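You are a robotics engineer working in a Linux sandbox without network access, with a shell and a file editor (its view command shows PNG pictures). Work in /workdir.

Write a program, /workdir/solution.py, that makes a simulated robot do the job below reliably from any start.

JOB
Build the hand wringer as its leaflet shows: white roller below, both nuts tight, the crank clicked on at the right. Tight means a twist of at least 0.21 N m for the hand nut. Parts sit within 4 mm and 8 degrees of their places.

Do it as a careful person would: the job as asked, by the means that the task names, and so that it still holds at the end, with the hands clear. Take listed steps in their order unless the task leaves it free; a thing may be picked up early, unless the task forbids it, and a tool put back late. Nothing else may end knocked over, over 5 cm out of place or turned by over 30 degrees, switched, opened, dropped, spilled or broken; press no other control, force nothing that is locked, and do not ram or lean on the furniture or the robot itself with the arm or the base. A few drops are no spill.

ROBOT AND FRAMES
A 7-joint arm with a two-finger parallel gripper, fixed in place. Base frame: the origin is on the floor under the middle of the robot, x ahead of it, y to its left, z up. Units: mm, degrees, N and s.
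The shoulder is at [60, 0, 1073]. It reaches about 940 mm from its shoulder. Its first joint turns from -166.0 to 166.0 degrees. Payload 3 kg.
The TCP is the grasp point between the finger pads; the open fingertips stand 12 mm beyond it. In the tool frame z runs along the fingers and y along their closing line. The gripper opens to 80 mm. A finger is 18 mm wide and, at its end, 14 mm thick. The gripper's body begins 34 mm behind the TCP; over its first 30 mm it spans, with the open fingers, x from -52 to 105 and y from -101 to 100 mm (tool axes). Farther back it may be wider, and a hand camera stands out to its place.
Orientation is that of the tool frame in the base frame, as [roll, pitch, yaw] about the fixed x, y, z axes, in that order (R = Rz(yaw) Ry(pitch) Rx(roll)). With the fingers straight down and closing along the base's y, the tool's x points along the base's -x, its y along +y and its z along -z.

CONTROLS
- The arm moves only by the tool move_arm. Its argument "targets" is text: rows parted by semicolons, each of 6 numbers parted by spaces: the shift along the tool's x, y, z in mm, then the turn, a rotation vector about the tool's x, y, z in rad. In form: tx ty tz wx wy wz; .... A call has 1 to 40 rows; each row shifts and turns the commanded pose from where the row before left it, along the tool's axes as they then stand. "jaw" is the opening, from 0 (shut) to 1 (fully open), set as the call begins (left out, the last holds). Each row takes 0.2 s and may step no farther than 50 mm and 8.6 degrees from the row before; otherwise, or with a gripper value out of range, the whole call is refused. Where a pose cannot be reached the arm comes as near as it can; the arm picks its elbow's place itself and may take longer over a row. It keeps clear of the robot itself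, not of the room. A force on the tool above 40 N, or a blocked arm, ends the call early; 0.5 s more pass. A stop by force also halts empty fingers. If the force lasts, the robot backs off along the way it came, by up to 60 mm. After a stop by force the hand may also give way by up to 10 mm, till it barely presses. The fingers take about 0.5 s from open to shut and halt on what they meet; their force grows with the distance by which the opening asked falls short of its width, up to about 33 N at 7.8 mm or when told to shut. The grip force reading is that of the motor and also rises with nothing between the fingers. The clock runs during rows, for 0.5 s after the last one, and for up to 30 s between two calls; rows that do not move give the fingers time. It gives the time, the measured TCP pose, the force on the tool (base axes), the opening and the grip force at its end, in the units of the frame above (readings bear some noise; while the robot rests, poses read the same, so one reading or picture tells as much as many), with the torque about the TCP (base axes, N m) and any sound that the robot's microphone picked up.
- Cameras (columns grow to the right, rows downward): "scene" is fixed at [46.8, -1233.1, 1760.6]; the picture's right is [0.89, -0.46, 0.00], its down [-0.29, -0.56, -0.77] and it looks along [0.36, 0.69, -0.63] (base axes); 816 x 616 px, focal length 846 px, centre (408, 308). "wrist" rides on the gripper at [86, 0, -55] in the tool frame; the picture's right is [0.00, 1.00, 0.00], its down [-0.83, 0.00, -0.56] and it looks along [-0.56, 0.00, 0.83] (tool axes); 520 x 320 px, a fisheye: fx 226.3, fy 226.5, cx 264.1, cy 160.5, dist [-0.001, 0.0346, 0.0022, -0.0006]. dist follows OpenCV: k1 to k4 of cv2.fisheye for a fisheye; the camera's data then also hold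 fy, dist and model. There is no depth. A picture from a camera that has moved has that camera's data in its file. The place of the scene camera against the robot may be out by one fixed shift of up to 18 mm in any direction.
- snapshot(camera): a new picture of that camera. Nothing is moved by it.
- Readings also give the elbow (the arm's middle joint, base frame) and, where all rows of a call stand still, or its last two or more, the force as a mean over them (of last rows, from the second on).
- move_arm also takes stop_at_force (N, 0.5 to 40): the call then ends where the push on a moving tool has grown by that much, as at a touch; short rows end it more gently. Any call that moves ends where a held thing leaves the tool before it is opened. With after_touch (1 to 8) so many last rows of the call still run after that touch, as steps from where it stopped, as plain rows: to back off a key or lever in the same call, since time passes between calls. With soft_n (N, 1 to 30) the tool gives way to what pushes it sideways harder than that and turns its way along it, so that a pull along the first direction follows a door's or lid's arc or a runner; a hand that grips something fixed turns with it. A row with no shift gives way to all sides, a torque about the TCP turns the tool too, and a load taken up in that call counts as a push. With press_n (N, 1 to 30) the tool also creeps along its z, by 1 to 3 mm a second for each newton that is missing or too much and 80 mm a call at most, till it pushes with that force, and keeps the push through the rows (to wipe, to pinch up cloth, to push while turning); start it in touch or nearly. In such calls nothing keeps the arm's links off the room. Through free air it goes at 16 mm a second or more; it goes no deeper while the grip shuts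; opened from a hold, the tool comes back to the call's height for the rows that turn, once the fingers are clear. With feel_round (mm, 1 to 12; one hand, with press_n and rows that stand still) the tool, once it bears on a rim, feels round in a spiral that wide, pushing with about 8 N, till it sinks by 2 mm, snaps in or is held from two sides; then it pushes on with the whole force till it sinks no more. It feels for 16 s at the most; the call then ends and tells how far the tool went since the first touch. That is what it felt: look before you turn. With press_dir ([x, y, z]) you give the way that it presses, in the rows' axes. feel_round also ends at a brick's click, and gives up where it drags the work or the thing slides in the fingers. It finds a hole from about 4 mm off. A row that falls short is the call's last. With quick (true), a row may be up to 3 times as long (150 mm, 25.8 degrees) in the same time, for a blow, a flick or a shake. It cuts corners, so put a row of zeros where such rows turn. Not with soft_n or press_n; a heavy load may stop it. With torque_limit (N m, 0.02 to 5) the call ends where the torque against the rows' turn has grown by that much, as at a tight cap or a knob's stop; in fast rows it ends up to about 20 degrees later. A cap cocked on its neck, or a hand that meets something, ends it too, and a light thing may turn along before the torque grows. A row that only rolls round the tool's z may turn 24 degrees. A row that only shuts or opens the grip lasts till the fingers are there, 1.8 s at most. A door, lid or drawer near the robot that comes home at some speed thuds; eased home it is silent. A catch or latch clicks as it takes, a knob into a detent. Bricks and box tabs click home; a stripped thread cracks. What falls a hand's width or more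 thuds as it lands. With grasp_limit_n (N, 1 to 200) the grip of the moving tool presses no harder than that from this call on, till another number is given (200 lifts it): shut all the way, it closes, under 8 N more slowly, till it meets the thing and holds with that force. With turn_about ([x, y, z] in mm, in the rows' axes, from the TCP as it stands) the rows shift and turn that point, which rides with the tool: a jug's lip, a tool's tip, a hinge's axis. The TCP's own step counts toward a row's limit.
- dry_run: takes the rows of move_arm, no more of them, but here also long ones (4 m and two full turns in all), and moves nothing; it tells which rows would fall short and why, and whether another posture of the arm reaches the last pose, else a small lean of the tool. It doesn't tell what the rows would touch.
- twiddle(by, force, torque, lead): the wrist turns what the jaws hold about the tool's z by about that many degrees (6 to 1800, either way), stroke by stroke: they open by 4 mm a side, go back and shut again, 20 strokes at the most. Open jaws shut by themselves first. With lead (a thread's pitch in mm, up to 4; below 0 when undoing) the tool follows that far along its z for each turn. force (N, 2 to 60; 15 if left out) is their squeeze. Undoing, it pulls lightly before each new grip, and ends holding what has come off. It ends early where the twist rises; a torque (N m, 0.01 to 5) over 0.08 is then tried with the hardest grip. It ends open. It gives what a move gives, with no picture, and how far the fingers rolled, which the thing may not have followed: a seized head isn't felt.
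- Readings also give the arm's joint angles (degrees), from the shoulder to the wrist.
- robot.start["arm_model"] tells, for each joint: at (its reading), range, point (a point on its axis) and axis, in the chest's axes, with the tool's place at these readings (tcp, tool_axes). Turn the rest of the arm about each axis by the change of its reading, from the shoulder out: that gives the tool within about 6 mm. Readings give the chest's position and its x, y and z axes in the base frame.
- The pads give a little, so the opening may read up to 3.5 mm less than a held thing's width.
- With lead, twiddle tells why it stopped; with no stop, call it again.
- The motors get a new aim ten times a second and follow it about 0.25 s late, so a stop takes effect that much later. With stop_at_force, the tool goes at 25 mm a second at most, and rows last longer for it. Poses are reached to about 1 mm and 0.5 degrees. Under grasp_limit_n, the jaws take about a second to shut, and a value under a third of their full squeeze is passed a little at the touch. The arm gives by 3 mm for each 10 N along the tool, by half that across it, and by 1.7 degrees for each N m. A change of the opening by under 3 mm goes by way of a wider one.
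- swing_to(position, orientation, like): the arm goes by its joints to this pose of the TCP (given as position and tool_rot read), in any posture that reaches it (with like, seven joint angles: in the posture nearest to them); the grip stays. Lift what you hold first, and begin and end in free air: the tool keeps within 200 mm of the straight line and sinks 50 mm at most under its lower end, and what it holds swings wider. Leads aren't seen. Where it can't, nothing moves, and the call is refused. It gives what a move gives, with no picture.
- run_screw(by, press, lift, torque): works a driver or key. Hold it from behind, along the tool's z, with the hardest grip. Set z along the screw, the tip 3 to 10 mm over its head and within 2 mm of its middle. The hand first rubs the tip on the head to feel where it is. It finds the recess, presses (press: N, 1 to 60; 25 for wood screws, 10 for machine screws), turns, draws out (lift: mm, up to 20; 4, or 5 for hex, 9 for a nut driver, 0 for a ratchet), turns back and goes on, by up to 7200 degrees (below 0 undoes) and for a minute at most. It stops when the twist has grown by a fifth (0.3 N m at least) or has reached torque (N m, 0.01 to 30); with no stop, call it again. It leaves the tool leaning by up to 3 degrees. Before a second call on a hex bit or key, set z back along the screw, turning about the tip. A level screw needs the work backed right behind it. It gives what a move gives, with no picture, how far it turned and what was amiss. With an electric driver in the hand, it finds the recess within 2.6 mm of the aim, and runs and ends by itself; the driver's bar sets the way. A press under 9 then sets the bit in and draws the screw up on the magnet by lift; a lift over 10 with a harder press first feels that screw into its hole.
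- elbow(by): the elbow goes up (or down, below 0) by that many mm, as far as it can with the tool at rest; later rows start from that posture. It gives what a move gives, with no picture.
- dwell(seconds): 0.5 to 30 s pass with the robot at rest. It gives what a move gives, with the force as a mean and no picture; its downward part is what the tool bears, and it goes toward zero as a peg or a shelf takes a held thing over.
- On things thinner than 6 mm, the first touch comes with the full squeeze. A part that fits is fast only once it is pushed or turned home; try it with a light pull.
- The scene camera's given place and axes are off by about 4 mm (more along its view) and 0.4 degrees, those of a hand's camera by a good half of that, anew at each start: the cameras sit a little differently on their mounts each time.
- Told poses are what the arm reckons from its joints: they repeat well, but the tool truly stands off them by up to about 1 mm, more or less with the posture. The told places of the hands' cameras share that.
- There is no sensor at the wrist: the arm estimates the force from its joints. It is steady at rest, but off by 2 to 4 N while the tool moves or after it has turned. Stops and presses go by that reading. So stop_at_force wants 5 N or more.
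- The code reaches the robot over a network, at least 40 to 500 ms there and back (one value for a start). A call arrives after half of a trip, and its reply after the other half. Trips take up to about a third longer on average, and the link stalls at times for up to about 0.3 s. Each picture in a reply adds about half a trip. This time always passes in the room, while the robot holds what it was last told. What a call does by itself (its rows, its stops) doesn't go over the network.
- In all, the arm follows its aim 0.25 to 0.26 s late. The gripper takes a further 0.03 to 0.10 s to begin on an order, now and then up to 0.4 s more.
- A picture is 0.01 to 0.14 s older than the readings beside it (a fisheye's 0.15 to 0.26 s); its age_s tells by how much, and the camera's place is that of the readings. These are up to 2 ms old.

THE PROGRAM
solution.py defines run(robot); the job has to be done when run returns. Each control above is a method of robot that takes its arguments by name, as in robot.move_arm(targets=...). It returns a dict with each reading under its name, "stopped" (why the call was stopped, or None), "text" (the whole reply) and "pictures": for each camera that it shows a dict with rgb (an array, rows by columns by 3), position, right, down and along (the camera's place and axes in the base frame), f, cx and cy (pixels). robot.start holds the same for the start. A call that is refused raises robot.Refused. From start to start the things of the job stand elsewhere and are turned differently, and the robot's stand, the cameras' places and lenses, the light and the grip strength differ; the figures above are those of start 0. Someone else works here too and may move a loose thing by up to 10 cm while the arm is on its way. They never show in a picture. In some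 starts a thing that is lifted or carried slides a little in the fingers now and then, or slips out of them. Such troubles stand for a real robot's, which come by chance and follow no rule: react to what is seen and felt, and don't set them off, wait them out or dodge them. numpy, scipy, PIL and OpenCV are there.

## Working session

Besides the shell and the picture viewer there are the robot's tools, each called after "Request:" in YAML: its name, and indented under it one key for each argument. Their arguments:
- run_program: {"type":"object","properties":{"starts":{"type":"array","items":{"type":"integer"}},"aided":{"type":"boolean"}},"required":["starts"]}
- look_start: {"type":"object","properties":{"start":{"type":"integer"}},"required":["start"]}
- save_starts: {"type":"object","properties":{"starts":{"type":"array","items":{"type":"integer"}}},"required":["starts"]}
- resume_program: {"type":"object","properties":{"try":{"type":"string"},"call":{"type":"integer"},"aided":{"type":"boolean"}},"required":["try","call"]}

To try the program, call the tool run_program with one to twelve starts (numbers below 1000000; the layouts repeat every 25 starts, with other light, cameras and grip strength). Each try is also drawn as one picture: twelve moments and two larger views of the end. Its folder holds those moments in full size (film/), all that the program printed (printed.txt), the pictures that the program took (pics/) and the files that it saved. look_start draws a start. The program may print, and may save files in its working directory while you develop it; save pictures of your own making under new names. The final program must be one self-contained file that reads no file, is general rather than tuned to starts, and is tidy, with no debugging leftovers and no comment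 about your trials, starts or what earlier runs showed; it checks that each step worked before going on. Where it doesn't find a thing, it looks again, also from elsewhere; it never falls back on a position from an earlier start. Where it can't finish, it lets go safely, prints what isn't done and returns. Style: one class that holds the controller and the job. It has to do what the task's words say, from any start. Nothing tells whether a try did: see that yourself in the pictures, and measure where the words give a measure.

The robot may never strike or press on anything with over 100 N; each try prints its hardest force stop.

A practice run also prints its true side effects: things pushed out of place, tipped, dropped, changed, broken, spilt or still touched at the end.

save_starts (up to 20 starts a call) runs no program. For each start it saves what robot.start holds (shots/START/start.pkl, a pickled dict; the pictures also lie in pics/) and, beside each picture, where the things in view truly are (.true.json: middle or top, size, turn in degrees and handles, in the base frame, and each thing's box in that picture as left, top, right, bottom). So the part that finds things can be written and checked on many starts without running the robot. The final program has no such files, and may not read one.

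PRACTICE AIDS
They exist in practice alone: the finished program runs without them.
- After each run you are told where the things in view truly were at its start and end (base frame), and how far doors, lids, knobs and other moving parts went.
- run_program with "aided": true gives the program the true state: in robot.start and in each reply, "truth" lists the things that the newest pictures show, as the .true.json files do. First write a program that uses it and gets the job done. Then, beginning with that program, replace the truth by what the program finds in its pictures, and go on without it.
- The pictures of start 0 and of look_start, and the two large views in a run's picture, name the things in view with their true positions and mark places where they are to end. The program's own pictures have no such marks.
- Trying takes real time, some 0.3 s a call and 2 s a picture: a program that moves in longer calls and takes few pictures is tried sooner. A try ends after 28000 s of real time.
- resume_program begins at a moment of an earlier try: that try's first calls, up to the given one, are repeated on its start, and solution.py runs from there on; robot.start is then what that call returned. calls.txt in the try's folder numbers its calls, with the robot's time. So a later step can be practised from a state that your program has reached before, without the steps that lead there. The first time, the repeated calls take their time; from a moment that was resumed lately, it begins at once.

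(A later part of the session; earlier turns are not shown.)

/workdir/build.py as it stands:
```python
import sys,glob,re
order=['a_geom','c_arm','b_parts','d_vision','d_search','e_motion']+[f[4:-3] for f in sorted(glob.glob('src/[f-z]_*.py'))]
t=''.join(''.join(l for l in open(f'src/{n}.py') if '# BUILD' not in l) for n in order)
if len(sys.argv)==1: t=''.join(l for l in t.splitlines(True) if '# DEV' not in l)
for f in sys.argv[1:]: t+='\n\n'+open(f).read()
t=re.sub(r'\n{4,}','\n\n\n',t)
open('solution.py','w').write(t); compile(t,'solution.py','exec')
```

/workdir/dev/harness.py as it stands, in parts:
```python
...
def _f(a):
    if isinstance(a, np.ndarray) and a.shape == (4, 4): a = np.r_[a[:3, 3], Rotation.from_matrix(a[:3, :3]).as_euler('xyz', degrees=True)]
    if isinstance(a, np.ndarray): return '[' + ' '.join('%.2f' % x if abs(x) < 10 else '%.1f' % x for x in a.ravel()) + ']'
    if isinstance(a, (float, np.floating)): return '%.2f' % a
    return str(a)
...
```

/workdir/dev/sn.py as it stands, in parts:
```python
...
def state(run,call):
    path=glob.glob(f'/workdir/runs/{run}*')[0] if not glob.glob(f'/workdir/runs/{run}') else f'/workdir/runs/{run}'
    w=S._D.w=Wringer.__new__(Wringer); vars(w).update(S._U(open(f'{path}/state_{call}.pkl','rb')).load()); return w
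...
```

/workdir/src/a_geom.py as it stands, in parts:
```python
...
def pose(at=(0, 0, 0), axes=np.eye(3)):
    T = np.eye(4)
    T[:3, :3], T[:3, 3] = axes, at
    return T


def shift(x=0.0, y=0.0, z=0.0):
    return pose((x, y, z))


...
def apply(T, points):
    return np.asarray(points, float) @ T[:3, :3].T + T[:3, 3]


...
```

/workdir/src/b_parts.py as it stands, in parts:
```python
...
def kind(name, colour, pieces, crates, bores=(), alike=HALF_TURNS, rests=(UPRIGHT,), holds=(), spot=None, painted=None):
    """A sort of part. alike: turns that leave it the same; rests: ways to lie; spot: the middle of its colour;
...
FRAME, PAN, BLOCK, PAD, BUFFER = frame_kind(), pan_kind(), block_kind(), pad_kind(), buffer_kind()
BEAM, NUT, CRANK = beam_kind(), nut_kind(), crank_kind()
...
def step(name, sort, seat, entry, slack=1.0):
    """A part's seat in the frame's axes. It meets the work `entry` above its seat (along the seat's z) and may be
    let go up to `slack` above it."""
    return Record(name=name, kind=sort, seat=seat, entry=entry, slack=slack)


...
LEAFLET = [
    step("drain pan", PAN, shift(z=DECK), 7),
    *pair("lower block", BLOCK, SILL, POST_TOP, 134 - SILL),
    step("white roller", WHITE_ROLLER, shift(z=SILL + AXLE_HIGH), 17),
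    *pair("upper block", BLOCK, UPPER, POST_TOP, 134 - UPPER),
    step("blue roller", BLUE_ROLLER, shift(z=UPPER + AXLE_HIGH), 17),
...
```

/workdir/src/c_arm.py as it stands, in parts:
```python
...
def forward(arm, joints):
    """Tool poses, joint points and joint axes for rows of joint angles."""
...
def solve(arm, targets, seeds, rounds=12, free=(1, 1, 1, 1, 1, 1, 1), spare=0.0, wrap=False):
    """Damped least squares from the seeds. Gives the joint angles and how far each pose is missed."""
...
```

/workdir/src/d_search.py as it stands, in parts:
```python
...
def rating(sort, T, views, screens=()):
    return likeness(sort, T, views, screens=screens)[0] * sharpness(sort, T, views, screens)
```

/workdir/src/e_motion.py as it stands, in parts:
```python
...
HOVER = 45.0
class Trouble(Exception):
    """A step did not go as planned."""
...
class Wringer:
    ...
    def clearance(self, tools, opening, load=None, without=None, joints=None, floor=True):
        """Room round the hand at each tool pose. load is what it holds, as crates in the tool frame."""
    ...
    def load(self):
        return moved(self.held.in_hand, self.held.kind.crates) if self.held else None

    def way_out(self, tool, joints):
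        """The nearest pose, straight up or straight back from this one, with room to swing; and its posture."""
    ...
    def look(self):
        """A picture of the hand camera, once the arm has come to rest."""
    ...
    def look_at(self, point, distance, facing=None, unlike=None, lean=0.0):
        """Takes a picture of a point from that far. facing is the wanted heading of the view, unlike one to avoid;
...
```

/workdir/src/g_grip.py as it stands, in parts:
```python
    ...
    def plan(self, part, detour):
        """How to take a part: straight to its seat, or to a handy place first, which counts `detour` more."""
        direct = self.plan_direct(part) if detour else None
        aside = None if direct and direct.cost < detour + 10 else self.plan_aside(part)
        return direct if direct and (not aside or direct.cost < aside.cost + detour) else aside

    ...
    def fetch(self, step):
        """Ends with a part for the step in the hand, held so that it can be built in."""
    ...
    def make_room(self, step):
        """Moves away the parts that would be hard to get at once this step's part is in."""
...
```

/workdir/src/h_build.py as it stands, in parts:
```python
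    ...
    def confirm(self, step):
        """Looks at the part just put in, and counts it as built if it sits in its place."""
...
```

```bash
cd /workdir && cat > dev/q.py <<'EOF'
from sn import *
w=state('020_start9',330); w.reply=dict(stopped=None)
print(w.joints, w.clearance(w.tool,80,joints=w.joints[None]))
for p in w.loose: print(p.kind.name, S._f(inv(w.frame)@p.pose))
print(w.hints, S._f(inv(w.frame)@w.card), apply(inv(w.frame),w.arm.points[1]))
def travel(target,goal=None):
    print('travel',S._f(inv(w.frame)@target),goal)
    gate,goal=w.way_out(target,goal); print(S._f(inv(w.frame)@gate))
    ends = np.array([w.joints, goal]); tools = forward(w.arm, ends)[0]
    for height in w.board[2, 3] + np.array([-100, 90, 130, 180, 230, 270, 310, 350, 400]):
        raised = tools.copy(); raised[:, 2, 3] = np.maximum(tools[:, 2, 3], height)
        middle,miss = solve(w.arm, raised, ends, 25, spare=4)
        stops = [ends[0], *middle[tools[:, 2, 3] < height - 5], ends[1]]
        path = np.concatenate([np.linspace(a, b, int(np.abs((b - a) * [1, 1, 1, 1, .4, .4, .3]).max() / 1.5) + 3) for a, b in zip(stops, stops[1:])])
        along = forward(w.arm, path)[0]; room = w.clearance(along, w.width, w.load(), joints=path)
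        print(height,miss,room.min(),room.argmin(),len(room),S._f(inv(w.frame)@along[room.argmin()]),path[room.argmin()])
    raise SystemExit
w.travel=travel
w.fetch(LEAFLET[-3])
EOF
python dev/q.py; cat runs/020_start{0,5,6,7,9,12,14,16,24}/log.txt | grep "frame frame" | python -c "
import sys,re,numpy as np
np.set_printoptions(suppress=True,precision=2)
A=np.array([[*map(float,re.search(r'\[(.*?)\]',l)[1].split()),float(re.search(r'score (\S+)',l)[1]),float(re.search(r' L(\d+)',l)[1])] for l in sys.stdin])
print(len(A),np.percentile(A[:,6],[1,5,10,25,50]))
print(A[(np.hypot(A[:,0],A[:,1])>1)|(A[:,6]<.25)][:,[0,1,5,6,7]])"
```

```text
[-22.7   1.4  -2.6 128.2  -0.3  50.5  20.1] [30.]
crank [214.9 -111.8 0.22 0.01 0.02 -28.9]
hand nut [295.9 47.4 0.06 -0.00 0.01 -2.32]
hand nut [182.9 -2.29 0.14 -0.01 0.00 10.9]
{'drain pan': [(array([762.49, -28.15, 742.72]), 250)], 'bearing block': [(array([618.87, 199.47, 741.44]), 250)], 'white roller': [(array([ 441.32, -130.43,  763.7 ]), 250)], 'blue roller': [(array([388.32, -77.05, 764.52]), 250)], 'pressure pad': [(array([827.72, 115.42, 738.58]), 250)], 'buffer': [(array([448.03,  98.1 , 740.54]), 250)], 'top beam': [(array([ 224.02, -439.51,  742.12]), 250)]} [85.2 123.6 -7.88 -29.7 -0.10 5.09] [ 177.17 -491.5   330.62]
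travel [207.6 -34.1 80.8 155.6 -10.7 -175.2] [-43.15  15.2    0.   142.81 101.92  11.21 -10.49]
[207.6 -34.1 80.8 155.6 -10.7 -175.2]
642.39202904311 [0. 0.] -22.831061273440334 21 30 [120.2 23.9 137.3 150.6 -10.3 -146.6] [-37.51  11.39  -0.72 138.78  73.72  22.05  -2.05]
832.39202904311 [0.   0.01] -19.249627873393088 17 33 [83.7 29.3 164.9 151.7 -8.74 -135.5] [-35.18   8.76  -0.87 137.68  59.87  26.51   3.51]
872.39202904311 [0.   0.02] -15.179935607246916 14 34 [79.9 19.1 189.3 154.9 -7.36 -134.4] [-34.84   4.08  -0.75 139.94  48.4   27.41  13.48]
922.39202904311 [0. 0.] -7.38427104755425 20 34 [208.2 -32.9 173.5 155.5 -10.9 -175.0] [-44.89  -2.11   0.44 152.25  64.4   13.06  26.64]
972.39202904311 [0. 0.] -1.677141773080507 29 42 [208.2 -21.5 176.9 154.2 -13.1 -173.9] [-47.28  -1.14   1.71 149.94  67.56  15.85  22.81]
1012.39202904311 [0. 0.] 1.2432775434709242 38 52 [203.6 -11.4 194.6 152.5 -15.0 -172.7] [-49.69  -2.7    3.41 148.79  67.13  18.89  23.26]
1052.3920290431101 [0.   0.01] 6.080082591324498 56 60 [205.1 -19.7 110.6 153.4 -13.0 -174.2] [-45.01  10.99   1.04 143.79  94.4   13.57  -3.14]
1092.3920290431101 [0.   0.04] 4.742076968313519 63 67 [203.8 -15.8 113.3 152.7 -13.4 -174.0] [-45.13  10.9    1.07 143.41  94.63  14.09  -3.32]
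1142.3920290431101 [0. 0.] 4.613630988605742 71 74 [204.1 -18.1 104.3 153.1 -12.9 -174.2] [-44.55  12.31   0.71 142.86  97.22  13.52  -5.84]
321 [0.   0.01 0.25 0.35 0.43]
[[   0.      0.49   -0.08    0.    420.  ]
 [   0.01    0.3     0.01    0.    775.  ]
 [  -0.02    0.38    0.07    0.    541.  ]
 [  -0.05   -1.05    0.01    0.49 1252.  ]
 [   1.2     0.72   -0.1     0.45  888.  ]
 [  -1.      0.07    0.08    0.53 1553.  ]
 [  -0.18   -1.01    0.08    0.44  960.  ]
 [   0.11   -0.27   -0.04    0.01  897.  ]
 [  -0.14    1.32   -0.13    0.49  732.  ]
 [  -0.04   -0.39   -0.      0.    570.  ]
 [   0.      0.02    0.01    0.    425.  ]
 [  -0.12   -0.02   -0.      0.    899.  ]
 [   0.1     1.16    0.02    0.41 1042.  ]
 [   0.88   -0.79   -0.03    0.36  673.  ]
 [  -0.14   -0.04    0.04    0.    569.  ]
 [  -0.55    0.02   -0.04    0.08 1156.  ]
 [   1.03    0.12   -0.05    0.42  812.  ]
 [  -0.     -0.18    0.01    0.    505.  ]
 [   0.8     0.67    0.03    0.6  1902.  ]
 [   0.35    1.21    0.06    0.49 1231.  ]
 [  -0.07   -0.27   -0.01    0.    580.  ]
 [  -0.2     0.07    0.      0.    528.  ]
 [  -0.02   -2.88   -0.03    0.03  882.  ]
 [   0.02    2.41   -0.01    0.2  2359.  ]
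 [   0.     -0.06    0.02    0.    528.  ]
 [  -0.09   -2.69   -0.03    0.03  977.  ]
 [   0.09    2.09   -0.07    0.17 2441.  ]
 [   0.57    2.39   -0.1     0.42  488.  ]
 [  -0.11   -0.43    0.      0.    576.  ]
 [   0.      0.41   -0.04    0.    427.  ]
 [   0.     -0.08   -0.04    0.    420.  ]
 [   0.02    4.66   -0.02    0.05  905.  ]
 [  -0.06    0.3    -0.04    0.09 2350.  ]
 [  -0.24    0.33   -0.02    0.08 3418.  ]
 [  -0.02   -4.74   -0.24    0.25 1013.  ]
 [  -1.19    1.54    0.09    0.39 1214.  ]
 [  -1.01   -0.11    0.01    0.36 1210.  ]
 [   0.19   -1.37   -0.04    0.36 1207.  ]
 [   0.      0.54   -0.03    0.    421.  ]
 [  -0.04    3.94   -0.04    0.05  901.  ]
 [  -0.14    0.14   -0.      0.1  2363.  ]
 [  -0.45    0.16    0.03    0.08 3424.  ]
 [  -0.29   -5.24    0.52    0.25 1014.  ]
 [   0.08    1.53   -0.22    0.24 2269.  ]
 [  -0.49   -0.91   -0.03    0.37  411.  ]
 [   0.01    0.46   -0.06    0.    438.  ]
 [  -0.09   -2.86   -0.03    0.04  904.  ]
 [  -0.34    2.5    -0.1     0.2  2398.  ]
 [   1.09    0.38   -0.01    0.48  830.  ]
 [  -1.01    0.28    0.      0.35  436.  ]]
```

```bash
cd /workdir && cat > dev/q.py <<'EOF'
import sys; sys.path.insert(0,'/workdir/dev'); from sub import sub
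sub('e_motion','''class Wringer:
''','''class Barred(Trouble):
    """There is no clear way to a pose."""


class Wringer:
''','min(room[0], room[-1], 10)','min(room[0], room[-1], 7)','raise Trouble("there is no clear way for the arm")','raise Barred("there is no clear way for the arm")',
'''        if not len(good):
            if distance > 500:
                raise Trouble("a place cannot be looked at")
            return self.look_at(point, distance + 50, facing, unlike, lean)
        cost += 0.08 * np.abs(joints - self.joints).max(1) + np.maximum(0, 20 - room)
        best = good[cost[good].argmin()]
        self.travel(tools[best], joints[best])
        return self.look()
''','''        cost += 0.08 * np.abs(joints - self.joints).max(1) + np.maximum(0, 20 - room) + (20 - joints[:, 5]).clip(0, 20)
        for best in good[cost[good].argsort()][:20:4]:
            with contextlib.suppress(Barred):
                self.travel(tools[best], joints[best])
                return self.look()
        if distance > 500:
            raise Trouble("a place cannot be looked at")
        return self.look_at(point, distance + 50, facing, unlike, lean)
''')
sub('g_grip','''A slide along the line of sight hardly shows, so it takes better evidence.''','''A slide across the fingers or along the line of sight takes better evidence.''',
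'''                self.travel(plan.tool @ shift(z=-HOVER))
''','''                self.failed_grips.append(plan.tool)
                self.travel(plan.tool @ shift(z=-HOVER))
                self.failed_grips.pop()
''')
sub('h_build','''        if shown > 1000 and 0 < rating(FRAME, frame, views, screens) < 0.2:
            return False
''','''        score = rating(FRAME, frame, views, screens)
        if score < 0.2:
            return shown < 1000 or score == 0
''',
'''        """Looks at the part just put in, and counts it as built if it sits in its place."""''','''        """Looks at the part just put in. It stays on the list of built parts only if it sits in its place."""''',
'''        if part.score > 0.15 and step.kind.long:
''','''        del self.built[step.name]
        if part.score > 0.15 and step.kind.long:
''',
'''        if step.kind.long and step.kind is not PAN:
            self.make_room(step)
        self.fetch(step)
        try:
            (self.click_on if step.kind is CRANK else self.lower_in)(step)
        except Lost:
            if np.linalg.norm((inv(self.frame @ step.seat) @ self.tool)[:2, 3]) > 30:
                raise
        self.confirm(step)
''','''        if step.name not in self.built:
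            if step.kind.long and step.kind is not PAN:
                self.make_room(step)
            self.fetch(step)
            try:
                (self.click_on if step.kind is CRANK else self.lower_in)(step)
            except Lost:
                if np.linalg.norm((inv(self.frame @ step.seat) @ self.tool)[:2, 3]) > 30:
                    raise
            self.built[step.name] = Record(kind=step.kind, pose=self.frame @ step.seat)
        self.confirm(step)
''')
EOF
python dev/q.py && python build.py dev/harness.py; export OMP_NUM_THREADS=1 OPENBLAS_NUM_THREADS=1; time python dev/p1.py
```

```text
0: pan5 blo1 blo31(room 13s) rol12 blo0 blo7(room 14s) rol8 pad9 pad70>5 buf15 buf51 bea DRAG[ -70. -121.]t30 1 nut18>0 nut0 cra50
1: pan22 blo0 blo8 rol20 blo0 blo0 rol16 pad20 pad19 buf5 buf13 bea1 nut21>0 nut0 cra44
2: pan5 blo0 blo50 rol12 blo0 blo0 rol8 pad61>5 pad54 buf6 buf15 bea11 nut9>0 nut0 cra36>39
3: pan20 blo0 blo24 rol20 blo22 blo0 rol8 pad35 pad6 buf5 buf5 bea DRAG[25.  0.]t0 1 nut25>0 nut0 cra38>39
4: pan7 blo62>0 blo4 rol12 blo0 blo0 rol2 pad6 pad6 buf13 buf5 bea1 nut0 nut0 cra52
5: pan61 blo8 blo32 ROOM:nut24(room 16s) rol12 blo0 blo10(room 9s) rol1 pad72 pad23 buf5 buf26 bea DRAG[-107.  -90.]t45 1 nut0 nut39>0 cra64>71
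6: pan DRAG[ 12. -69.]t30 16 blo0 blo0(room 13s) rol20 blo10 blo0(room 12s) rol8 pad6 pad20 buf46 buf5(room 9s) bea1 nut64>0 nut0 cra52
7: pan5 blo18>0 blo0 rol12 blo16 blo83s>0 rol4 pad11 pad6 buf5 buf5 bea45 nut0 nut0 cra39
8: pan20 blo8 blo24(room 7s) rol12 blo0 blo0(room 7s) rol4 pad6 pad6 buf5 buf15 bea1 nut9>0 nut0 cra42
9: pan20 blo0 blo0 rol20 blo0 blo0(room 7s) rol16 pad33 pad102s>5 buf46 buf5(room 6s) bea4 nut50>0 nut0 cra46>39
10: pan5 blo0 blo46 rol20 blo0 blo0 rol16 pad6 pad37 buf5 buf9 bea31 nut18>0 nut0 cra42
11: pan5 blo16 blo0 rol20 blo6 blo0(room 7s) rol8 pad6 pad6 buf5 buf5(room 7s) bea1 nut47>3 nut0 cra64>39
12: pan8 blo12 blo64>0(room 11s) rol20 blo0 blo0(room 9s) rol17 pad6 pad51 buf16 buf32(room 11s) bea5 nut102s>0 nut0 cra48
13: pan5 blo0 blo0(room 8s) rol12 blo3 blo0 rol8 pad20 pad17 buf15 buf8 bea20 nut0 nut9>0 cra39
14: pan19 blo16 blo0 ROOM:nut20 rol12 blo0 blo0 rol8 pad7 pad6 buf61(14s) buf61 bea3 nut0 nut0 cra39
15: pan5 blo0 blo62>0 ROOM:nut33(room 8s) rol12 blo8 blo8 rol2 pad6 pad67>10 buf9 buf5 bea1 nut0 nut16 cra63>48
16: pan5 blo133s>52>0 blo0 rol12 blo0 blo0 rol3 pad6 pad6 buf8 buf15 bea1 nut0 nut15 cra39
17: pan5 blo0 blo0 rol12 blo27>0 blo0 rol0 pad37 pad6 buf7 buf13 bea64 nut31 nut19>0 cra42>77
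18: pan5 blo0 blo0 rol12 blo0 blo0 rol8 pad59>5 pad6 buf5 buf5 bea DRAG[ 35. -61.]t0 1 nut20>0 nut0 cra41
19: pan5 blo0 blo10>0(room 7s) rol12 blo0 blo14 rol4 pad64>5 pad6 buf15 buf5 bea3 nut21>0 nut0 cra90
20: pan5 blo8 blo1(room 7s) rol12 blo0 blo0(room 7s) rol2 pad6 pad10 buf52 buf5(room 7s) bea DRAG[-17. -98.]t15 1 nut52>0 nut29>0 cra48
21: pan25 blo0 blo8 rol12 blo0 blo9 rol3 pad43>5 pad62>5 buf5 buf5 bea2 nut18>0 nut0 cra36>40
22: pan5 blo0 blo0(room 13s) rol12 blo48s>0 blo0(room 9s) rol0 pad75>5 pad21 buf5 buf10 bea94>1 nut12 nut18>0 cra37>66
23: pan18 blo0 blo0(room 8s) rol12 blo0 blo0(room 8s) rol8 pad34 pad6 buf5 buf5 ROOM:nut27(room 9s) bea1 nut0 nut0 cra48
24: pan5 blo0 blo33 rol14 blo0 blo8 rol8 pad8 pad14 buf18 buf12 bea DRAG[-35. -61.]t15 1 nut18>0 nut0 cra39
real	5m1.531s
user	9m41.373s
sys	0m1.367s
```

```bash
cd /workdir && export OMP_NUM_THREADS=1 OPENBLAS_NUM_THREADS=1; (python dev/p3.py 1 4 > /tmp/a.txt &  python dev/p3.py 7 13 > /tmp/b.txt; wait); cat /tmp/a.txt /tmp/b.txt
```

```text
1: blo1:46>0 blo2:120>0 blo3:208~59>0 pad1:68>5 pad2:67>5 pad3:123~68>5 pad4:125~57>5 buf1:53 nut1:117~44>0 nut2:168~149~74>0 cra1:111>39 cra2:113>39
4: blo1:64>0 blo2:42>0 blo3:172~52>0 pad1:68>5 pad2:52>5 pad3:123~68>5 pad4:132~58>5 buf1:60 nut1:44>0 nut2:149~63>0 cra1:102>50 cra2:105>50
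7: blo1:131~58>0 blo2:48>0 blo3:168~110~58>0 pad1:68>5 pad2:70>5 pad3:123~68>5 pad4:123~72>5 buf1:57>5 nut1:156~44>0 nut2:D149~56>0 cra1:151>39 cra2:111>39
13: blo1:82>0 blo2:61>0 blo3:196~58>0 pad1:67>5 pad2:52>5 pad3:124~68>5 pad4:137~52>5 buf1:60(19s) nut1:110>0 nut2:149~62>0 cra1:114>39 cra2:111>39
```

Request:
run_program:
  starts: [27,29,10,11,13,42,18,19,22,23,26,28]
  aided: true

```text
start 27: the program ran to its end; ended at 1325 s after 574 calls; force stops 0; side effects: none; picture: runs/021_start27/film.png
truly, at the start (base frame, mm): drain pan middle [368.0, 581.0, 752.0], turned -48.0 degrees; bearing block middle [306.0, 416.0, 762.0], turned -47.0 degrees; bearing block middle [518.0, 453.0, 762.0], turned 138.0 degrees; bearing block middle [264.0, 508.0, 762.0], turned 70.0 degrees; bearing block middle [399.0, 431.0, 762.0], turned -28.0 degrees; pressure pad middle [112.0, 405.0, 748.0], turned -161.0 degrees; buffer middle [257.0, 441.0, 752.0], turned -45.0 degrees; pressure pad middle [214.0, 395.0, 755.0], turned -133.0 degrees; buffer middle [197.0, 349.0, 752.0], turned -48.0 degrees; drive roller middle [528.0, 185.0, 765.0], turned 45.0 degrees; top roller middle [466.0, 141.0, 765.0], turned 45.0 degrees; top beam middle [848.0, -87.0, 749.0], turned -133.0 degrees; hand nut middle [827.0, 136.0, 750.0], turned 138.0 degrees; hand nut middle [844.0, 73.0, 750.0], turned -131.0 degrees; crank middle [728.0, -26.0, 771.0], turned -170.0 degrees; wringer board middle [551.0, 226.0, 747.0], turned -45.0 degrees
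truly, at the end (base frame, mm): drain pan middle [611.0, 285.0, 766.0], turned 135.0 degrees; bearing block middle [523.0, 374.0, 848.0], turned -45.0 degrees; bearing block middle [523.0, 374.0, 807.0], turned 135.0 degrees; bearing block middle [699.0, 197.0, 848.0], turned -45.0 degrees; bearing block middle [699.0, 197.0, 807.0], turned -45.0 degrees; pressure pad middle [699.0, 197.0, 881.0], turned 135.0 degrees; pressure pad middle [523.0, 374.0, 881.0], turned 135.0 degrees; buffer middle [699.0, 196.0, 890.0], turned 150.0 degrees; drive roller middle [621.0, 275.0, 820.0], turned 45.0 degrees; top roller middle [611.0, 286.0, 861.0], turned 45.0 degrees; top beam middle [611.0, 286.0, 908.0], turned -45.0 degrees; hand nut middle [508.0, 360.0, 923.0], turned -106.0 degrees; hand nut middle [714.0, 211.0, 923.0], turned -112.0 degrees; crank middle [743.0, 158.0, 793.0], turned 45.0 degrees; wringer frame middle [611.0, 286.0, 835.0], turned -45.0 degrees; wringer board middle [551.0, 226.0, 747.0], turned -45.0 degrees
The wringer is built.

start 29: the program ran to its end; ended at 1223 s after 568 calls; force stops 0; side effects: none; picture: runs/021_start29/film.png
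truly, at the start (base frame, mm): drain pan middle [490.0, 624.0, 750.0], turned 31.0 degrees; bearing block middle [135.0, 542.0, 742.0], turned 177.0 degrees; bearing block middle [209.0, 409.0, 762.0], turned 99.0 degrees; bearing block middle [344.0, 460.0, 762.0], turned -68.0 degrees; bearing block middle [361.0, 369.0, 762.0], turned -176.0 degrees; pressure pad middle [285.0, 566.0, 755.0], turned 31.0 degrees; buffer middle [285.0, 344.0, 752.0], turned 19.0 degrees; pressure pad middle [183.0, 612.0, 743.0], turned -128.0 degrees; buffer middle [303.0, 491.0, 752.0], turned 38.0 degrees; drive roller middle [528.0, 255.0, 765.0], turned 45.0 degrees; top roller middle [466.0, 211.0, 765.0], turned 45.0 degrees; top beam middle [823.0, 24.0, 749.0], turned 45.0 degrees; hand nut middle [765.0, 150.0, 750.0], turned -76.0 degrees; hand nut middle [839.0, 129.0, 750.0], turned 41.0 degrees; crank middle [714.0, 9.0, 771.0], turned -122.0 degrees; wringer frame middle [611.0, 356.0, 835.0], turned -45.0 degrees
truly, at the end (base frame, mm): drain pan middle [611.0, 357.0, 766.0], turned 135.0 degrees; bearing block middle [699.0, 267.0, 848.0], turned 135.0 degrees; bearing block middle [700.0, 268.0, 807.0], turned 135.0 degrees; pressure pad middle [699.0, 267.0, 881.0], turned 135.0 degrees; buffer middle [699.0, 268.0, 890.0], turned -130.0 degrees; drive roller middle [620.0, 347.0, 820.0], turned 45.0 degrees; top roller middle [611.0, 355.0, 861.0], turned 45.0 degrees; top beam middle [610.0, 357.0, 908.0], turned 135.0 degrees; hand nut middle [508.0, 430.0, 923.0], turned 125.0 degrees; hand nut middle [714.0, 282.0, 923.0], turned -108.0 degrees; crank middle [740.0, 226.0, 792.0], turned -158.0 degrees; wringer frame middle [611.0, 356.0, 835.0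], turned -45.0 degrees; wringer board middle [551.0, 296.0, 747.0], turned -45.0 degrees; wringer leaflet middle [800.0, 490.0, 863.0], turned -43.0 degrees; dryer ball middle [1091.0, -56.0, 756.0], turned -131.0 degrees
Trying again: the left pressure pad is not seen in its place.
Trying again: the left buffer is not seen in its place.
The wringer is built.

start 10: the program ran to its end; ended at 1012 s after 533 calls; force stops 0; side effects: none; picture: runs/021_start10/film.png
truly, at the start (base frame, mm): drain pan middle [310.0, 551.0, 752.0], turned -45.0 degrees; bearing block middle [57.0, 518.0, 750.0], turned 132.0 degrees; bearing block middle [202.0, 276.0, 762.0], turned -107.0 degrees; bearing block middle [160.0, 525.0, 762.0], turned 144.0 degrees; bearing block middle [377.0, 622.0, 750.0], turned -64.0 degrees; pressure pad middle [127.0, 603.0, 743.0], turned 17.0 degrees; buffer middle [320.0, 644.0, 740.0], turned -45.0 degrees; pressure pad middle [291.0, 423.0, 755.0], turned -3.0 degrees; buffer middle [93.0, 447.0, 752.0], turned -26.0 degrees; drive roller middle [422.0, 220.0, 765.0], turned 45.0 degrees; top roller middle [360.0, 176.0, 765.0], turned 45.0 degrees; top beam middle [600.0, -64.0, 749.0], turned 125.0 degrees; hand nut middle [667.0, 158.0, 750.0], turned -161.0 degrees; hand nut middle [710.0, 76.0, 750.0], turned 62.0 degrees; crank middle [653.0, 30.0, 771.0], turned -64.0 degrees; wringer board middle [445.0, 261.0, 747.0], turned -45.0 degrees
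truly, at the end (base frame, mm): drain pan middle [505.0, 322.0, 766.0], turned -45.0 degrees; bearing block middle [593.0, 232.0, 848.0], turned 135.0 degrees; bearing block middle [594.0, 233.0, 807.0], turned -45.0 degrees; pressure pad middle [593.0, 233.0, 881.0], turned -45.0 degrees; buffer middle [593.0, 232.0, 890.0], turned -69.0 degrees; drive roller middle [513.0, 313.0, 820.0], turned 45.0 degrees; top roller middle [505.0, 321.0, 861.0], turned 45.0 degrees; top beam middle [504.0, 322.0, 908.0], turned 135.0 degrees; hand nut middle [608.0, 247.0, 923.0], turned -50.0 degrees; crank middle [632.0, 194.0, 793.0], turned -136.0 degrees; wringer frame middle [505.0, 321.0, 835.0], turned -45.0 degrees; wringer board middle [445.0, 261.0, 747.0], turned -45.0 degrees; wringer leaflet middle [646.0, 519.0, 863.0], turned -51.0 degrees; dryer ball middle [985.0, -91.0, 756.0], turned -131.0 degrees
The wringer is built.

start 11: the program ran to its end; ended at 1093 s after 539 calls; force stops 0; side effects: none; picture: runs/021_start11/film.png
truly, at the start (base frame, mm): drain pan middle [606.0, 513.0, 752.0], turned -26.0 degrees; bearing block middle [479.0, 702.0, 750.0], turned -153.0 degrees; bearing block middle [289.0, 616.0, 762.0], turned 128.0 degrees; bearing block middle [444.0, 553.0, 762.0], turned 65.0 degrees; bearing block middle [366.0, 652.0, 762.0], turned -22.0 degrees; pressure pad middle [321.0, 495.0, 755.0], turned -150.0 degrees; buffer middle [431.0, 499.0, 752.0], turned -175.0 degrees; pressure pad middle [388.0, 437.0, 755.0], turned -115.0 degrees; buffer middle [262.0, 477.0, 740.0], turned -165.0 degrees; drive roller middle [404.0, 207.0, 765.0], turned 0.0 degrees; top roller middle [329.0, 220.0, 765.0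], turned 0.0 degrees; top beam middle [543.0, -203.0, 749.0], turned -169.0 degrees; hand nut middle [526.0, 37.0, 750.0], turned 0.0 degrees; hand nut middle [589.0, -91.0, 750.0], turned 15.0 degrees; crank middle [434.0, -30.0, 771.0], turned -177.0 degrees; wringer frame middle [534.0, 220.0, 835.0], turned -90.0 degrees
truly, at the end (base frame, mm): drain pan middle [533.0, 220.0, 766.0], turned -90.0 degrees; bearing block middle [534.0, 95.0, 848.0], turned 90.0 degrees; bearing block middle [531.0, 345.0, 848.0], turned -89.0 degrees; bearing block middle [531.0, 345.0, 807.0], turned -89.0 degrees; bearing block middle [534.0, 95.0, 807.0], turned 90.0 degrees; pressure pad middle [534.0, 95.0, 881.0], turned -90.0 degrees; buffer middle [532.0, 344.0, 890.0], turned -39.0 degrees; pressure pad middle [532.0, 344.0, 881.0], turned -89.0 degrees; buffer middle [533.0, 95.0, 890.0], turned -148.0 degrees; drive roller middle [533.0, 205.0, 820.0], turned 0.0 degrees; top roller middle [533.0, 220.0, 861.0], turned 1.0 degrees; top beam middle [533.0, 220.0, 908.0], turned -90.0 degrees; hand nut middle [511.0, 345.0, 923.0], turned 92.0 degrees; hand nut middle [554.0, 95.0, 923.0], turned -148.0 degrees; crank middle [534.0, 37.0, 793.0], turned 2.0 degrees; wringer frame middle [533.0, 220.0, 835.0], turned -90.0 degrees
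The wringer is built.

start 13: the program ran to its end; ended at 1193 s after 581 calls; force stops 0; side effects: none; picture: runs/021_start13/film.png
truly, at the start (base frame, mm): drain pan middle [361.0, 637.0, 752.0], turned 46.0 degrees; bearing block middle [381.0, 395.0, 762.0], turned 94.0 degrees; bearing block middle [334.0, 508.0, 762.0], turned 149.0 degrees; bearing block middle [223.0, 412.0, 762.0], turned 51.0 degrees; bearing block middle [130.0, 496.0, 762.0], turned 37.0 degrees; pressure pad middle [152.0, 373.0, 750.0], turned -30.0 degrees; buffer middle [467.0, 590.0, 740.0], turned 169.0 degrees; pressure pad middle [290.0, 290.0, 755.0], turned 167.0 degrees; buffer middle [328.0, 379.0, 752.0], turned -49.0 degrees; drive roller middle [493.0, 220.0, 765.0], turned 45.0 degrees; top roller middle [431.0, 176.0, 765.0], turned 45.0 degrees; top beam middle [843.0, -73.0, 746.0], turned -115.0 degrees; hand nut middle [703.0, 112.0, 750.0], turned -156.0 degrees; hand nut middle [789.0, 148.0, 750.0], turned 122.0 degrees; crank middle [680.0, 4.0, 771.0], turned 106.0 degrees; wringer frame middle [576.0, 321.0, 835.0], turned -45.0 degrees
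truly, at the end (base frame, mm): drain pan middle [575.0, 320.0, 766.0], turned 135.0 degrees; bearing block middle [487.0, 409.0, 807.0], turned -45.0 degrees; bearing block middle [664.0, 232.0, 807.0], turned 135.0 degrees; bearing block middle [487.0, 409.0, 848.0], turned -45.0 degrees; bearing block middle [664.0, 232.0, 848.0], turned -45.0 degrees; pressure pad middle [664.0, 232.0, 881.0], turned 135.0 degrees; buffer middle [663.0, 231.0, 890.0], turned 5.0 degrees; pressure pad middle [487.0, 409.0, 881.0], turned 135.0 degrees; buffer middle [488.0, 409.0, 890.0], turned 56.0 degrees; drive roller middle [585.0, 310.0, 820.0], turned 45.0 degrees; top roller middle [575.0, 321.0, 861.0], turned -135.0 degrees; top beam middle [575.0, 321.0, 908.0], turned 135.0 degrees; hand nut middle [472.0, 395.0, 923.0], turned 73.0 degrees; hand nut middle [678.0, 247.0, 923.0], turned 34.0 degrees; crank middle [704.0, 191.0, 793.0], turned -137.0 degrees; wringer frame middle [575.0, 321.0, 835.0], turned -45.0 degrees
Trying again: the hand nut slipped out of the fingers.
Trying again: the hand nut slipped out of the fingers.
Trying again: the hand nut slipped out of the fingers.
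The wringer is built.

start 42: the program ran to its end; ended at 1039 s after 550 calls; force stops 0; side effects: none; picture: runs/021_start42/film.png
truly, at the start (base frame, mm): drain pan middle [380.0, 584.0, 752.0], turned -139.0 degrees; bearing block middle [308.0, 415.0, 762.0], turned 86.0 degrees; bearing block middle [206.0, 531.0, 750.0], turned 161.0 degrees; bearing block middle [547.0, 658.0, 750.0], turned -180.0 degrees; bearing block middle [423.0, 399.0, 762.0], turned -114.0 degrees; pressure pad middle [395.0, 334.0, 755.0], turned 154.0 degrees; buffer middle [351.0, 368.0, 752.0], turned 32.0 degrees; pressure pad middle [276.0, 493.0, 755.0], turned 9.0 degrees; buffer middle [333.0, 326.0, 740.0], turned 99.0 degrees; drive roller middle [599.0, 255.0, 765.0], turned 45.0 degrees; top roller middle [537.0, 211.0, 765.0], turned 45.0 degrees; top beam middle [918.0, 37.0, 749.0], turned -139.0 degrees; hand nut middle [801.0, 185.0, 750.0], turned 110.0 degrees; hand nut middle [876.0, 132.0, 750.0], turned 42.0 degrees; crank middle [751.0, 52.0, 771.0], turned -148.0 degrees
truly, at the end (base frame, mm): drain pan middle [681.0, 356.0, 766.0], turned 135.0 degrees; bearing block middle [593.0, 444.0, 848.0], turned 135.0 degrees; bearing block middle [770.0, 268.0, 848.0], turned 135.0 degrees; bearing block middle [770.0, 268.0, 807.0], turned 135.0 degrees; bearing block middle [594.0, 445.0, 807.0], turned -45.0 degrees; pressure pad middle [770.0, 268.0, 881.0], turned -45.0 degrees; buffer middle [770.0, 268.0, 890.0], turned 83.0 degrees; drive roller middle [692.0, 347.0, 820.0], turned -135.0 degrees; top roller middle [681.0, 356.0, 861.0], turned 45.0 degrees; top beam middle [681.0, 356.0, 908.0], turned -45.0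 degrees; hand nut middle [579.0, 430.0, 923.0], turned 19.0 degrees; hand nut middle [784.0, 282.0, 923.0], turned -52.0 degrees; crank middle [812.0, 228.0, 793.0], turned 45.0 degrees; wringer frame middle [682.0, 356.0, 835.0], turned -45.0 degrees; wringer board middle [622.0, 296.0, 747.0], turned -45.0 degrees; wringer leaflet middle [833.0, 522.0, 863.0], turned -48.0 degrees
The wringer is built.

start 18: the program ran to its end; ended at 1446 s after 690 calls; force stops 0; side effects: none; picture: runs/021_start18/film.png
truly, at the start (base frame, mm): drain pan middle [305.0, 743.0, 752.0], turned 128.0 degrees; bearing block middle [143.0, 604.0, 762.0], turned 47.0 degrees; bearing block middle [194.0, 538.0, 762.0], turned -45.0 degrees; bearing block middle [123.0, 665.0, 762.0], turned 142.0 degrees; bearing block middle [180.0, 466.0, 762.0], turned -170.0 degrees; pressure pad middle [138.0, 741.0, 748.0], turned -36.0 degrees; buffer middle [135.0, 497.0, 752.0], turned 46.0 degrees; pressure pad middle [75.0, 557.0, 755.0], turned 180.0 degrees; buffer middle [209.0, 733.0, 752.0], turned 61.0 degrees; drive roller middle [422.0, 361.0, 765.0], turned 45.0 degrees; top roller middle [360.0, 317.0, 765.0], turned 45.0 degrees; top beam middle [818.0, 98.0, 737.0], turned 48.0 degrees; hand nut middle [684.0, 367.0, 750.0], turned 112.0 degrees; hand nut middle [789.0, 228.0, 750.0], turned 10.0 degrees; crank middle [718.0, 157.0, 771.0], turned 42.0 degrees
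truly, at the end (base frame, mm): drain pan middle [505.0, 462.0, 766.0], turned 135.0 degrees; bearing block middle [416.0, 550.0, 848.0], turned 135.0 degrees; bearing block middle [416.0, 551.0, 807.0], turned -45.0 degrees; bearing block middle [593.0, 373.0, 848.0], turned -45.0 degrees; bearing block middle [593.0, 373.0, 807.0], turned -45.0 degrees; pressure pad middle [593.0, 373.0, 881.0], turned -45.0 degrees; buffer middle [593.0, 374.0, 890.0], turned 177.0 degrees; drive roller middle [514.0, 451.0, 820.0], turned 45.0 degrees; top roller middle [505.0, 461.0, 861.0], turned 45.0 degrees; top beam middle [505.0, 462.0, 908.0], turned -45.0 degrees; hand nut middle [402.0, 536.0, 923.0], turned -110.0 degrees; hand nut middle [607.0, 388.0, 923.0], turned 126.0 degrees; crank middle [633.0, 332.0, 793.0], turned -136.0 degrees; wringer frame middle [504.0, 462.0, 835.0], turned -45.0 degrees; wringer board middle [445.0, 402.0, 747.0], turned -45.0 degrees; wringer leaflet middle [643.0, 654.0, 863.0], turned -48.0 degrees
Trying again: the left pressure pad is not seen in its place.
Trying again: the hand nut slipped out of the fingers.
The wringer is built.

start 19: the program ran to its end; ended at 1215 s after 590 calls; force stops 0; side effects: none; picture: runs/021_start19/film.png
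truly, at the start (base frame, mm): drain pan middle [308.0, 712.0, 752.0], turned -74.0 degrees; bearing block middle [145.0, 712.0, 750.0], turned -79.0 degrees; bearing block middle [282.0, 416.0, 762.0], turned 102.0 degrees; bearing block middle [170.0, 604.0, 762.0], turned 33.0 degrees; bearing block middle [356.0, 536.0, 762.0], turned 128.0 degrees; pressure pad middle [266.0, 324.0, 743.0], turned -135.0 degrees; buffer middle [298.0, 291.0, 740.0], turned 180.0 degrees; pressure pad middle [111.0, 540.0, 755.0], turned -114.0 degrees; buffer middle [284.0, 518.0, 752.0], turned 177.0 degrees; drive roller middle [458.0, 326.0, 765.0], turned 45.0 degrees; top roller middle [395.0, 282.0, 765.0], turned 45.0 degrees; top beam middle [777.0, 9.0, 747.0], turned -168.0 degrees; hand nut middle [713.0, 289.0, 750.0], turned -45.0 degrees; hand nut middle [732.0, 161.0, 750.0], turned 150.0 degrees; crank middle [675.0, 204.0, 771.0], turned -174.0 degrees
truly, at the end (base frame, mm): drain pan middle [540.0, 427.0, 766.0], turned 135.0 degrees; bearing block middle [629.0, 338.0, 848.0], turned 135.0 degrees; bearing block middle [452.0, 515.0, 807.0], turned -45.0 degrees; bearing block middle [629.0, 338.0, 807.0], turned -45.0 degrees; bearing block middle [452.0, 515.0, 848.0], turned -45.0 degrees; pressure pad middle [452.0, 516.0, 881.0], turned -45.0 degrees; buffer middle [628.0, 338.0, 890.0], turned -16.0 degrees; pressure pad middle [629.0, 338.0, 881.0], turned 135.0 degrees; drive roller middle [548.0, 419.0, 820.0], turned 45.0 degrees; top roller middle [539.0, 427.0, 861.0], turned 45.0 degrees; top beam middle [540.0, 427.0, 908.0], turned 135.0 degrees; hand nut middle [643.0, 353.0, 923.0], turned -168.0 degrees; crank middle [668.0, 300.0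, 793.0], turned 46.0 degrees; wringer frame middle [540.0, 427.0, 835.0], turned -45.0 degrees; wringer board middle [480.0, 367.0, 747.0], turned -45.0 degrees; wringer leaflet middle [744.0, 552.0, 863.0], turned -43.0 degrees
Trying again: the left lower block is not seen in its place.
Trying again: the pressure pad slipped out of the fingers.
The wringer is built.

start 22: the program ran to its end; ended at 1297 s after 606 calls; force stops 0; side effects: none; picture: runs/021_start22/film.png
truly, at the start (base frame, mm): drain pan middle [418.0, 678.0, 752.0], turned -36.0 degrees; bearing block middle [262.0, 468.0, 762.0], turned 113.0 degrees; bearing block middle [364.0, 588.0, 762.0], turned 141.0 degrees; bearing block middle [528.0, 685.0, 750.0], turned 121.0 degrees; bearing block middle [187.0, 544.0, 762.0], turned -124.0 degrees; pressure pad middle [487.0, 555.0, 755.0], turned 103.0 degrees; buffer middle [294.0, 601.0, 752.0], turned -104.0 degrees; pressure pad middle [380.0, 476.0, 755.0], turned -160.0 degrees; buffer middle [235.0, 422.0, 740.0], turned -92.0 degrees; drive roller middle [528.0, 326.0, 765.0], turned 45.0 degrees; top roller middle [466.0, 282.0, 765.0], turned 45.0 degrees; top beam middle [894.0, 32.0, 745.0], turned -117.0 degrees; hand nut middle [754.0, 223.0, 750.0], turned -7.0 degrees; hand nut middle [839.0, 274.0, 750.0], turned -7.0 degrees; crank middle [722.0, 167.0, 771.0], turned -45.0 degrees; wringer board middle [551.0, 367.0, 747.0], turned -45.0 degrees
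truly, at the end (base frame, mm): drain pan middle [610.0, 426.0, 766.0], turned 135.0 degrees; bearing block middle [698.0, 336.0, 807.0], turned -46.0 degrees; bearing block middle [523.0, 515.0, 807.0], turned -46.0 degrees; bearing block middle [523.0, 515.0, 848.0], turned 134.0 degrees; bearing block middle [698.0, 336.0, 848.0], turned 134.0 degrees; pressure pad middle [523.0, 515.0, 881.0], turned 134.0 degrees; buffer middle [524.0, 516.0, 890.0], turned 30.0 degrees; pressure pad middle [698.0, 336.0, 881.0], turned 134.0 degrees; buffer middle [697.0, 336.0, 890.0], turned 102.0 degrees; drive roller middle [620.0, 415.0, 820.0], turned 44.0 degrees; top roller middle [612.0, 425.0, 861.0], turned -136.0 degrees; top beam middle [610.0, 427.0, 908.0], turned 134.0 degrees; hand nut middle [508.0, 501.0, 923.0], turned -116.0 degrees; hand nut middle [713.0, 351.0, 923.0], turned 172.0 degrees; crank middle [738.0, 294.0, 793.0], turned -138.0 degrees; wringer frame middle [610.0, 426.0, 835.0], turned -46.0 degrees
The wringer is built.

start 23: the program ran to its end; ended at 1106 s after 568 calls; force stops 0; side effects: none; picture: runs/021_start23/film.png
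truly, at the start (base frame, mm): drain pan middle [310.0, 692.0, 752.0], turned -45.0 degrees; bearing block middle [151.0, 696.0, 762.0], turned -155.0 degrees; bearing block middle [36.0, 678.0, 750.0], turned -84.0 degrees; bearing block middle [144.0, 766.0, 750.0], turned 39.0 degrees; bearing block middle [245.0, 549.0, 762.0], turned -26.0 degrees; pressure pad middle [369.0, 761.0, 743.0], turned -81.0 degrees; buffer middle [301.0, 538.0, 752.0], turned -66.0 degrees; pressure pad middle [272.0, 623.0, 755.0], turned -167.0 degrees; buffer middle [179.0, 613.0, 752.0], turned -6.0 degrees; drive roller middle [422.0, 361.0, 765.0], turned 45.0 degrees; top roller middle [360.0, 317.0, 765.0], turned 45.0 degrees; top beam middle [711.0, 64.0, 749.0], turned -118.0 degrees; hand nut middle [656.0, 341.0, 750.0], turned -123.0 degrees; hand nut middle [765.0, 291.0, 750.0], turned -47.0 degrees; crank middle [641.0, 213.0, 771.0], turned 24.0 degrees
truly, at the end (base frame, mm): drain pan middle [505.0, 463.0, 766.0], turned -45.0 degrees; bearing block middle [593.0, 374.0, 807.0], turned 135.0 degrees; bearing block middle [594.0, 374.0, 848.0], turned -45.0 degrees; bearing block middle [417.0, 551.0, 848.0], turned 135.0 degrees; bearing block middle [417.0, 551.0, 807.0], turned -45.0 degrees; pressure pad middle [593.0, 373.0, 881.0], turned -45.0 degrees; pressure pad middle [417.0, 551.0, 881.0], turned -45.0 degrees; buffer middle [594.0, 374.0, 890.0], turned -52.0 degrees; drive roller middle [515.0, 453.0, 820.0], turned 45.0 degrees; top roller middle [506.0, 463.0, 861.0], turned -135.0 degrees; top beam middle [505.0, 462.0, 908.0], turned -45.0 degrees; hand nut middle [402.0, 536.0, 923.0], turned -114.0 degrees; hand nut middle [608.0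, 388.0, 923.0], turned 69.0 degrees; crank middle [634.0, 334.0, 793.0], turned -136.0 degrees; wringer frame middle [505.0, 462.0, 835.0], turned -45.0 degrees; wringer leaflet middle [720.0, 535.0, 863.0], turned -42.0 degrees
The wringer is built.

start 26: the program ran to its end; ended at 1125 s after 527 calls; force stops 0; side effects: none; picture: runs/021_start26/film.png
truly, at the start (base frame, mm): drain pan middle [379.0, 571.0, 751.0], turned -128.0 degrees; bearing block middle [13.0, 486.0, 750.0], turned 89.0 degrees; bearing block middle [76.0, 416.0, 762.0], turned -4.0 degrees; bearing block middle [206.0, 602.0, 762.0], turned -38.0 degrees; bearing block middle [118.0, 487.0, 762.0], turned -59.0 degrees; pressure pad middle [81.0, 567.0, 743.0], turned -95.0 degrees; buffer middle [52.0, 517.0, 740.0], turned 148.0 degrees; pressure pad middle [143.0, 309.0, 750.0], turned 146.0 degrees; buffer middle [184.0, 389.0, 752.0], turned 57.0 degrees; drive roller middle [422.0, 220.0, 765.0], turned 45.0 degrees; top roller middle [360.0, 176.0, 765.0], turned 45.0 degrees; top beam middle [782.0, 30.0, 749.0], turned -153.0 degrees; hand nut middle [701.0, 210.0, 750.0], turned -68.0 degrees; hand nut middle [680.0, 96.0, 750.0], turned -85.0 degrees; crank middle [582.0, 15.0, 771.0], turned -103.0 degrees; wringer frame middle [505.0, 321.0, 835.0], turned -45.0 degrees
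truly, at the end (base frame, mm): drain pan middle [506.0, 321.0, 766.0], turned 134.0 degrees; bearing block middle [594.0, 233.0, 848.0], turned -45.0 degrees; bearing block middle [417.0, 410.0, 848.0], turned -45.0 degrees; bearing block middle [417.0, 410.0, 807.0], turned -45.0 degrees; bearing block middle [594.0, 232.0, 807.0], turned 135.0 degrees; pressure pad middle [594.0, 233.0, 881.0], turned 135.0 degrees; buffer middle [594.0, 233.0, 890.0], turned 74.0 degrees; pressure pad middle [418.0, 410.0, 881.0], turned 135.0 degrees; buffer middle [418.0, 411.0, 890.0], turned -109.0 degrees; drive roller middle [515.0, 311.0, 820.0], turned 45.0 degrees; top roller middle [505.0, 322.0, 861.0], turned 45.0 degrees; top beam middle [506.0, 321.0, 908.0], turned -45.0 degrees; hand nut middle [403.0, 395.0, 923.0], turned -56.0 degrees; hand nut middle [608.0, 247.0, 923.0], turned -101.0 degrees; crank middle [634.0, 191.0, 793.0], turned 46.0 degrees; wringer frame middle [505.0, 321.0, 835.0], turned -45.0 degrees
The wringer is built.

start 28: the program ran to its end; ended at 1242 s after 651 calls; force stops 0; side effects: none; picture: runs/021_start28/film.png
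truly, at the start (base frame, mm): drain pan middle [611.0, 452.0, 752.0], turned 88.0 degrees; bearing block middle [462.0, 409.0, 762.0], turned -20.0 degrees; bearing block middle [532.0, 416.0, 762.0], turned 9.0 degrees; bearing block middle [357.0, 511.0, 762.0], turned -157.0 degrees; bearing block middle [354.0, 573.0, 762.0], turned -172.0 degrees; pressure pad middle [433.0, 477.0, 755.0], turned 104.0 degrees; buffer middle [369.0, 376.0, 752.0], turned 43.0 degrees; pressure pad middle [483.0, 655.0, 743.0], turned -19.0 degrees; buffer middle [404.0, 524.0, 752.0], turned -49.0 degrees; drive roller middle [454.0, 157.0, 765.0], turned 0.0 degrees; top roller middle [379.0, 170.0, 765.0], turned 0.0 degrees; top beam middle [498.0, -308.0, 737.0], turned 1.0 degrees; hand nut middle [584.0, -44.0, 750.0], turned -166.0 degrees; hand nut middle [637.0, -204.0, 750.0], turned 115.0 degrees; crank middle [533.0, -98.0, 771.0], turned -78.0 degrees
truly, at the end (base frame, mm): drain pan middle [584.0, 170.0, 766.0], turned -90.0 degrees; bearing block middle [584.0, 44.0, 807.0], turned 90.0 degrees; bearing block middle [584.0, 44.0, 848.0], turned 90.0 degrees; pressure pad middle [584.0, 44.0, 881.0], turned -90.0 degrees; buffer middle [585.0, 44.0, 890.0], turned -95.0 degrees; drive roller middle [584.0, 155.0, 820.0], turned -180.0 degrees; top roller middle [584.0, 170.0, 861.0], turned 180.0 degrees; top beam middle [584.0, 170.0, 908.0], turned 90.0 degrees; hand nut middle [564.0, 295.0, 923.0], turned 83.0 degrees; hand nut middle [604.0, 45.0, 923.0], turned -175.0 degrees; crank middle [584.0, -14.0, 793.0], turned 179.0 degrees; wringer frame middle [584.0, 170.0, 835.0], turned -90.0 degrees; wringer leaflet middle [778.0, 93.0, 863.0],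 turned -90.0 degrees; wringer board middle [499.0, 170.0, 747.0], turned -90.0 degrees; dryer ball middle [632.0, -461.0, 756.0], turned -176.0 degrees
Trying again: the white roller slipped out of the fingers.
Trying again: the crank is not seen in its place.
Trying again: the crank slipped out of the fingers.
solution.py:1835: UserWarning: Gimbal lock detected. Setting third angle to zero since it is not possible to uniquely determine all angles.
  _D.log.write(' '.join(_f(x) for x in a) + '\n'); _D.log.flush()
The wringer is built.
```

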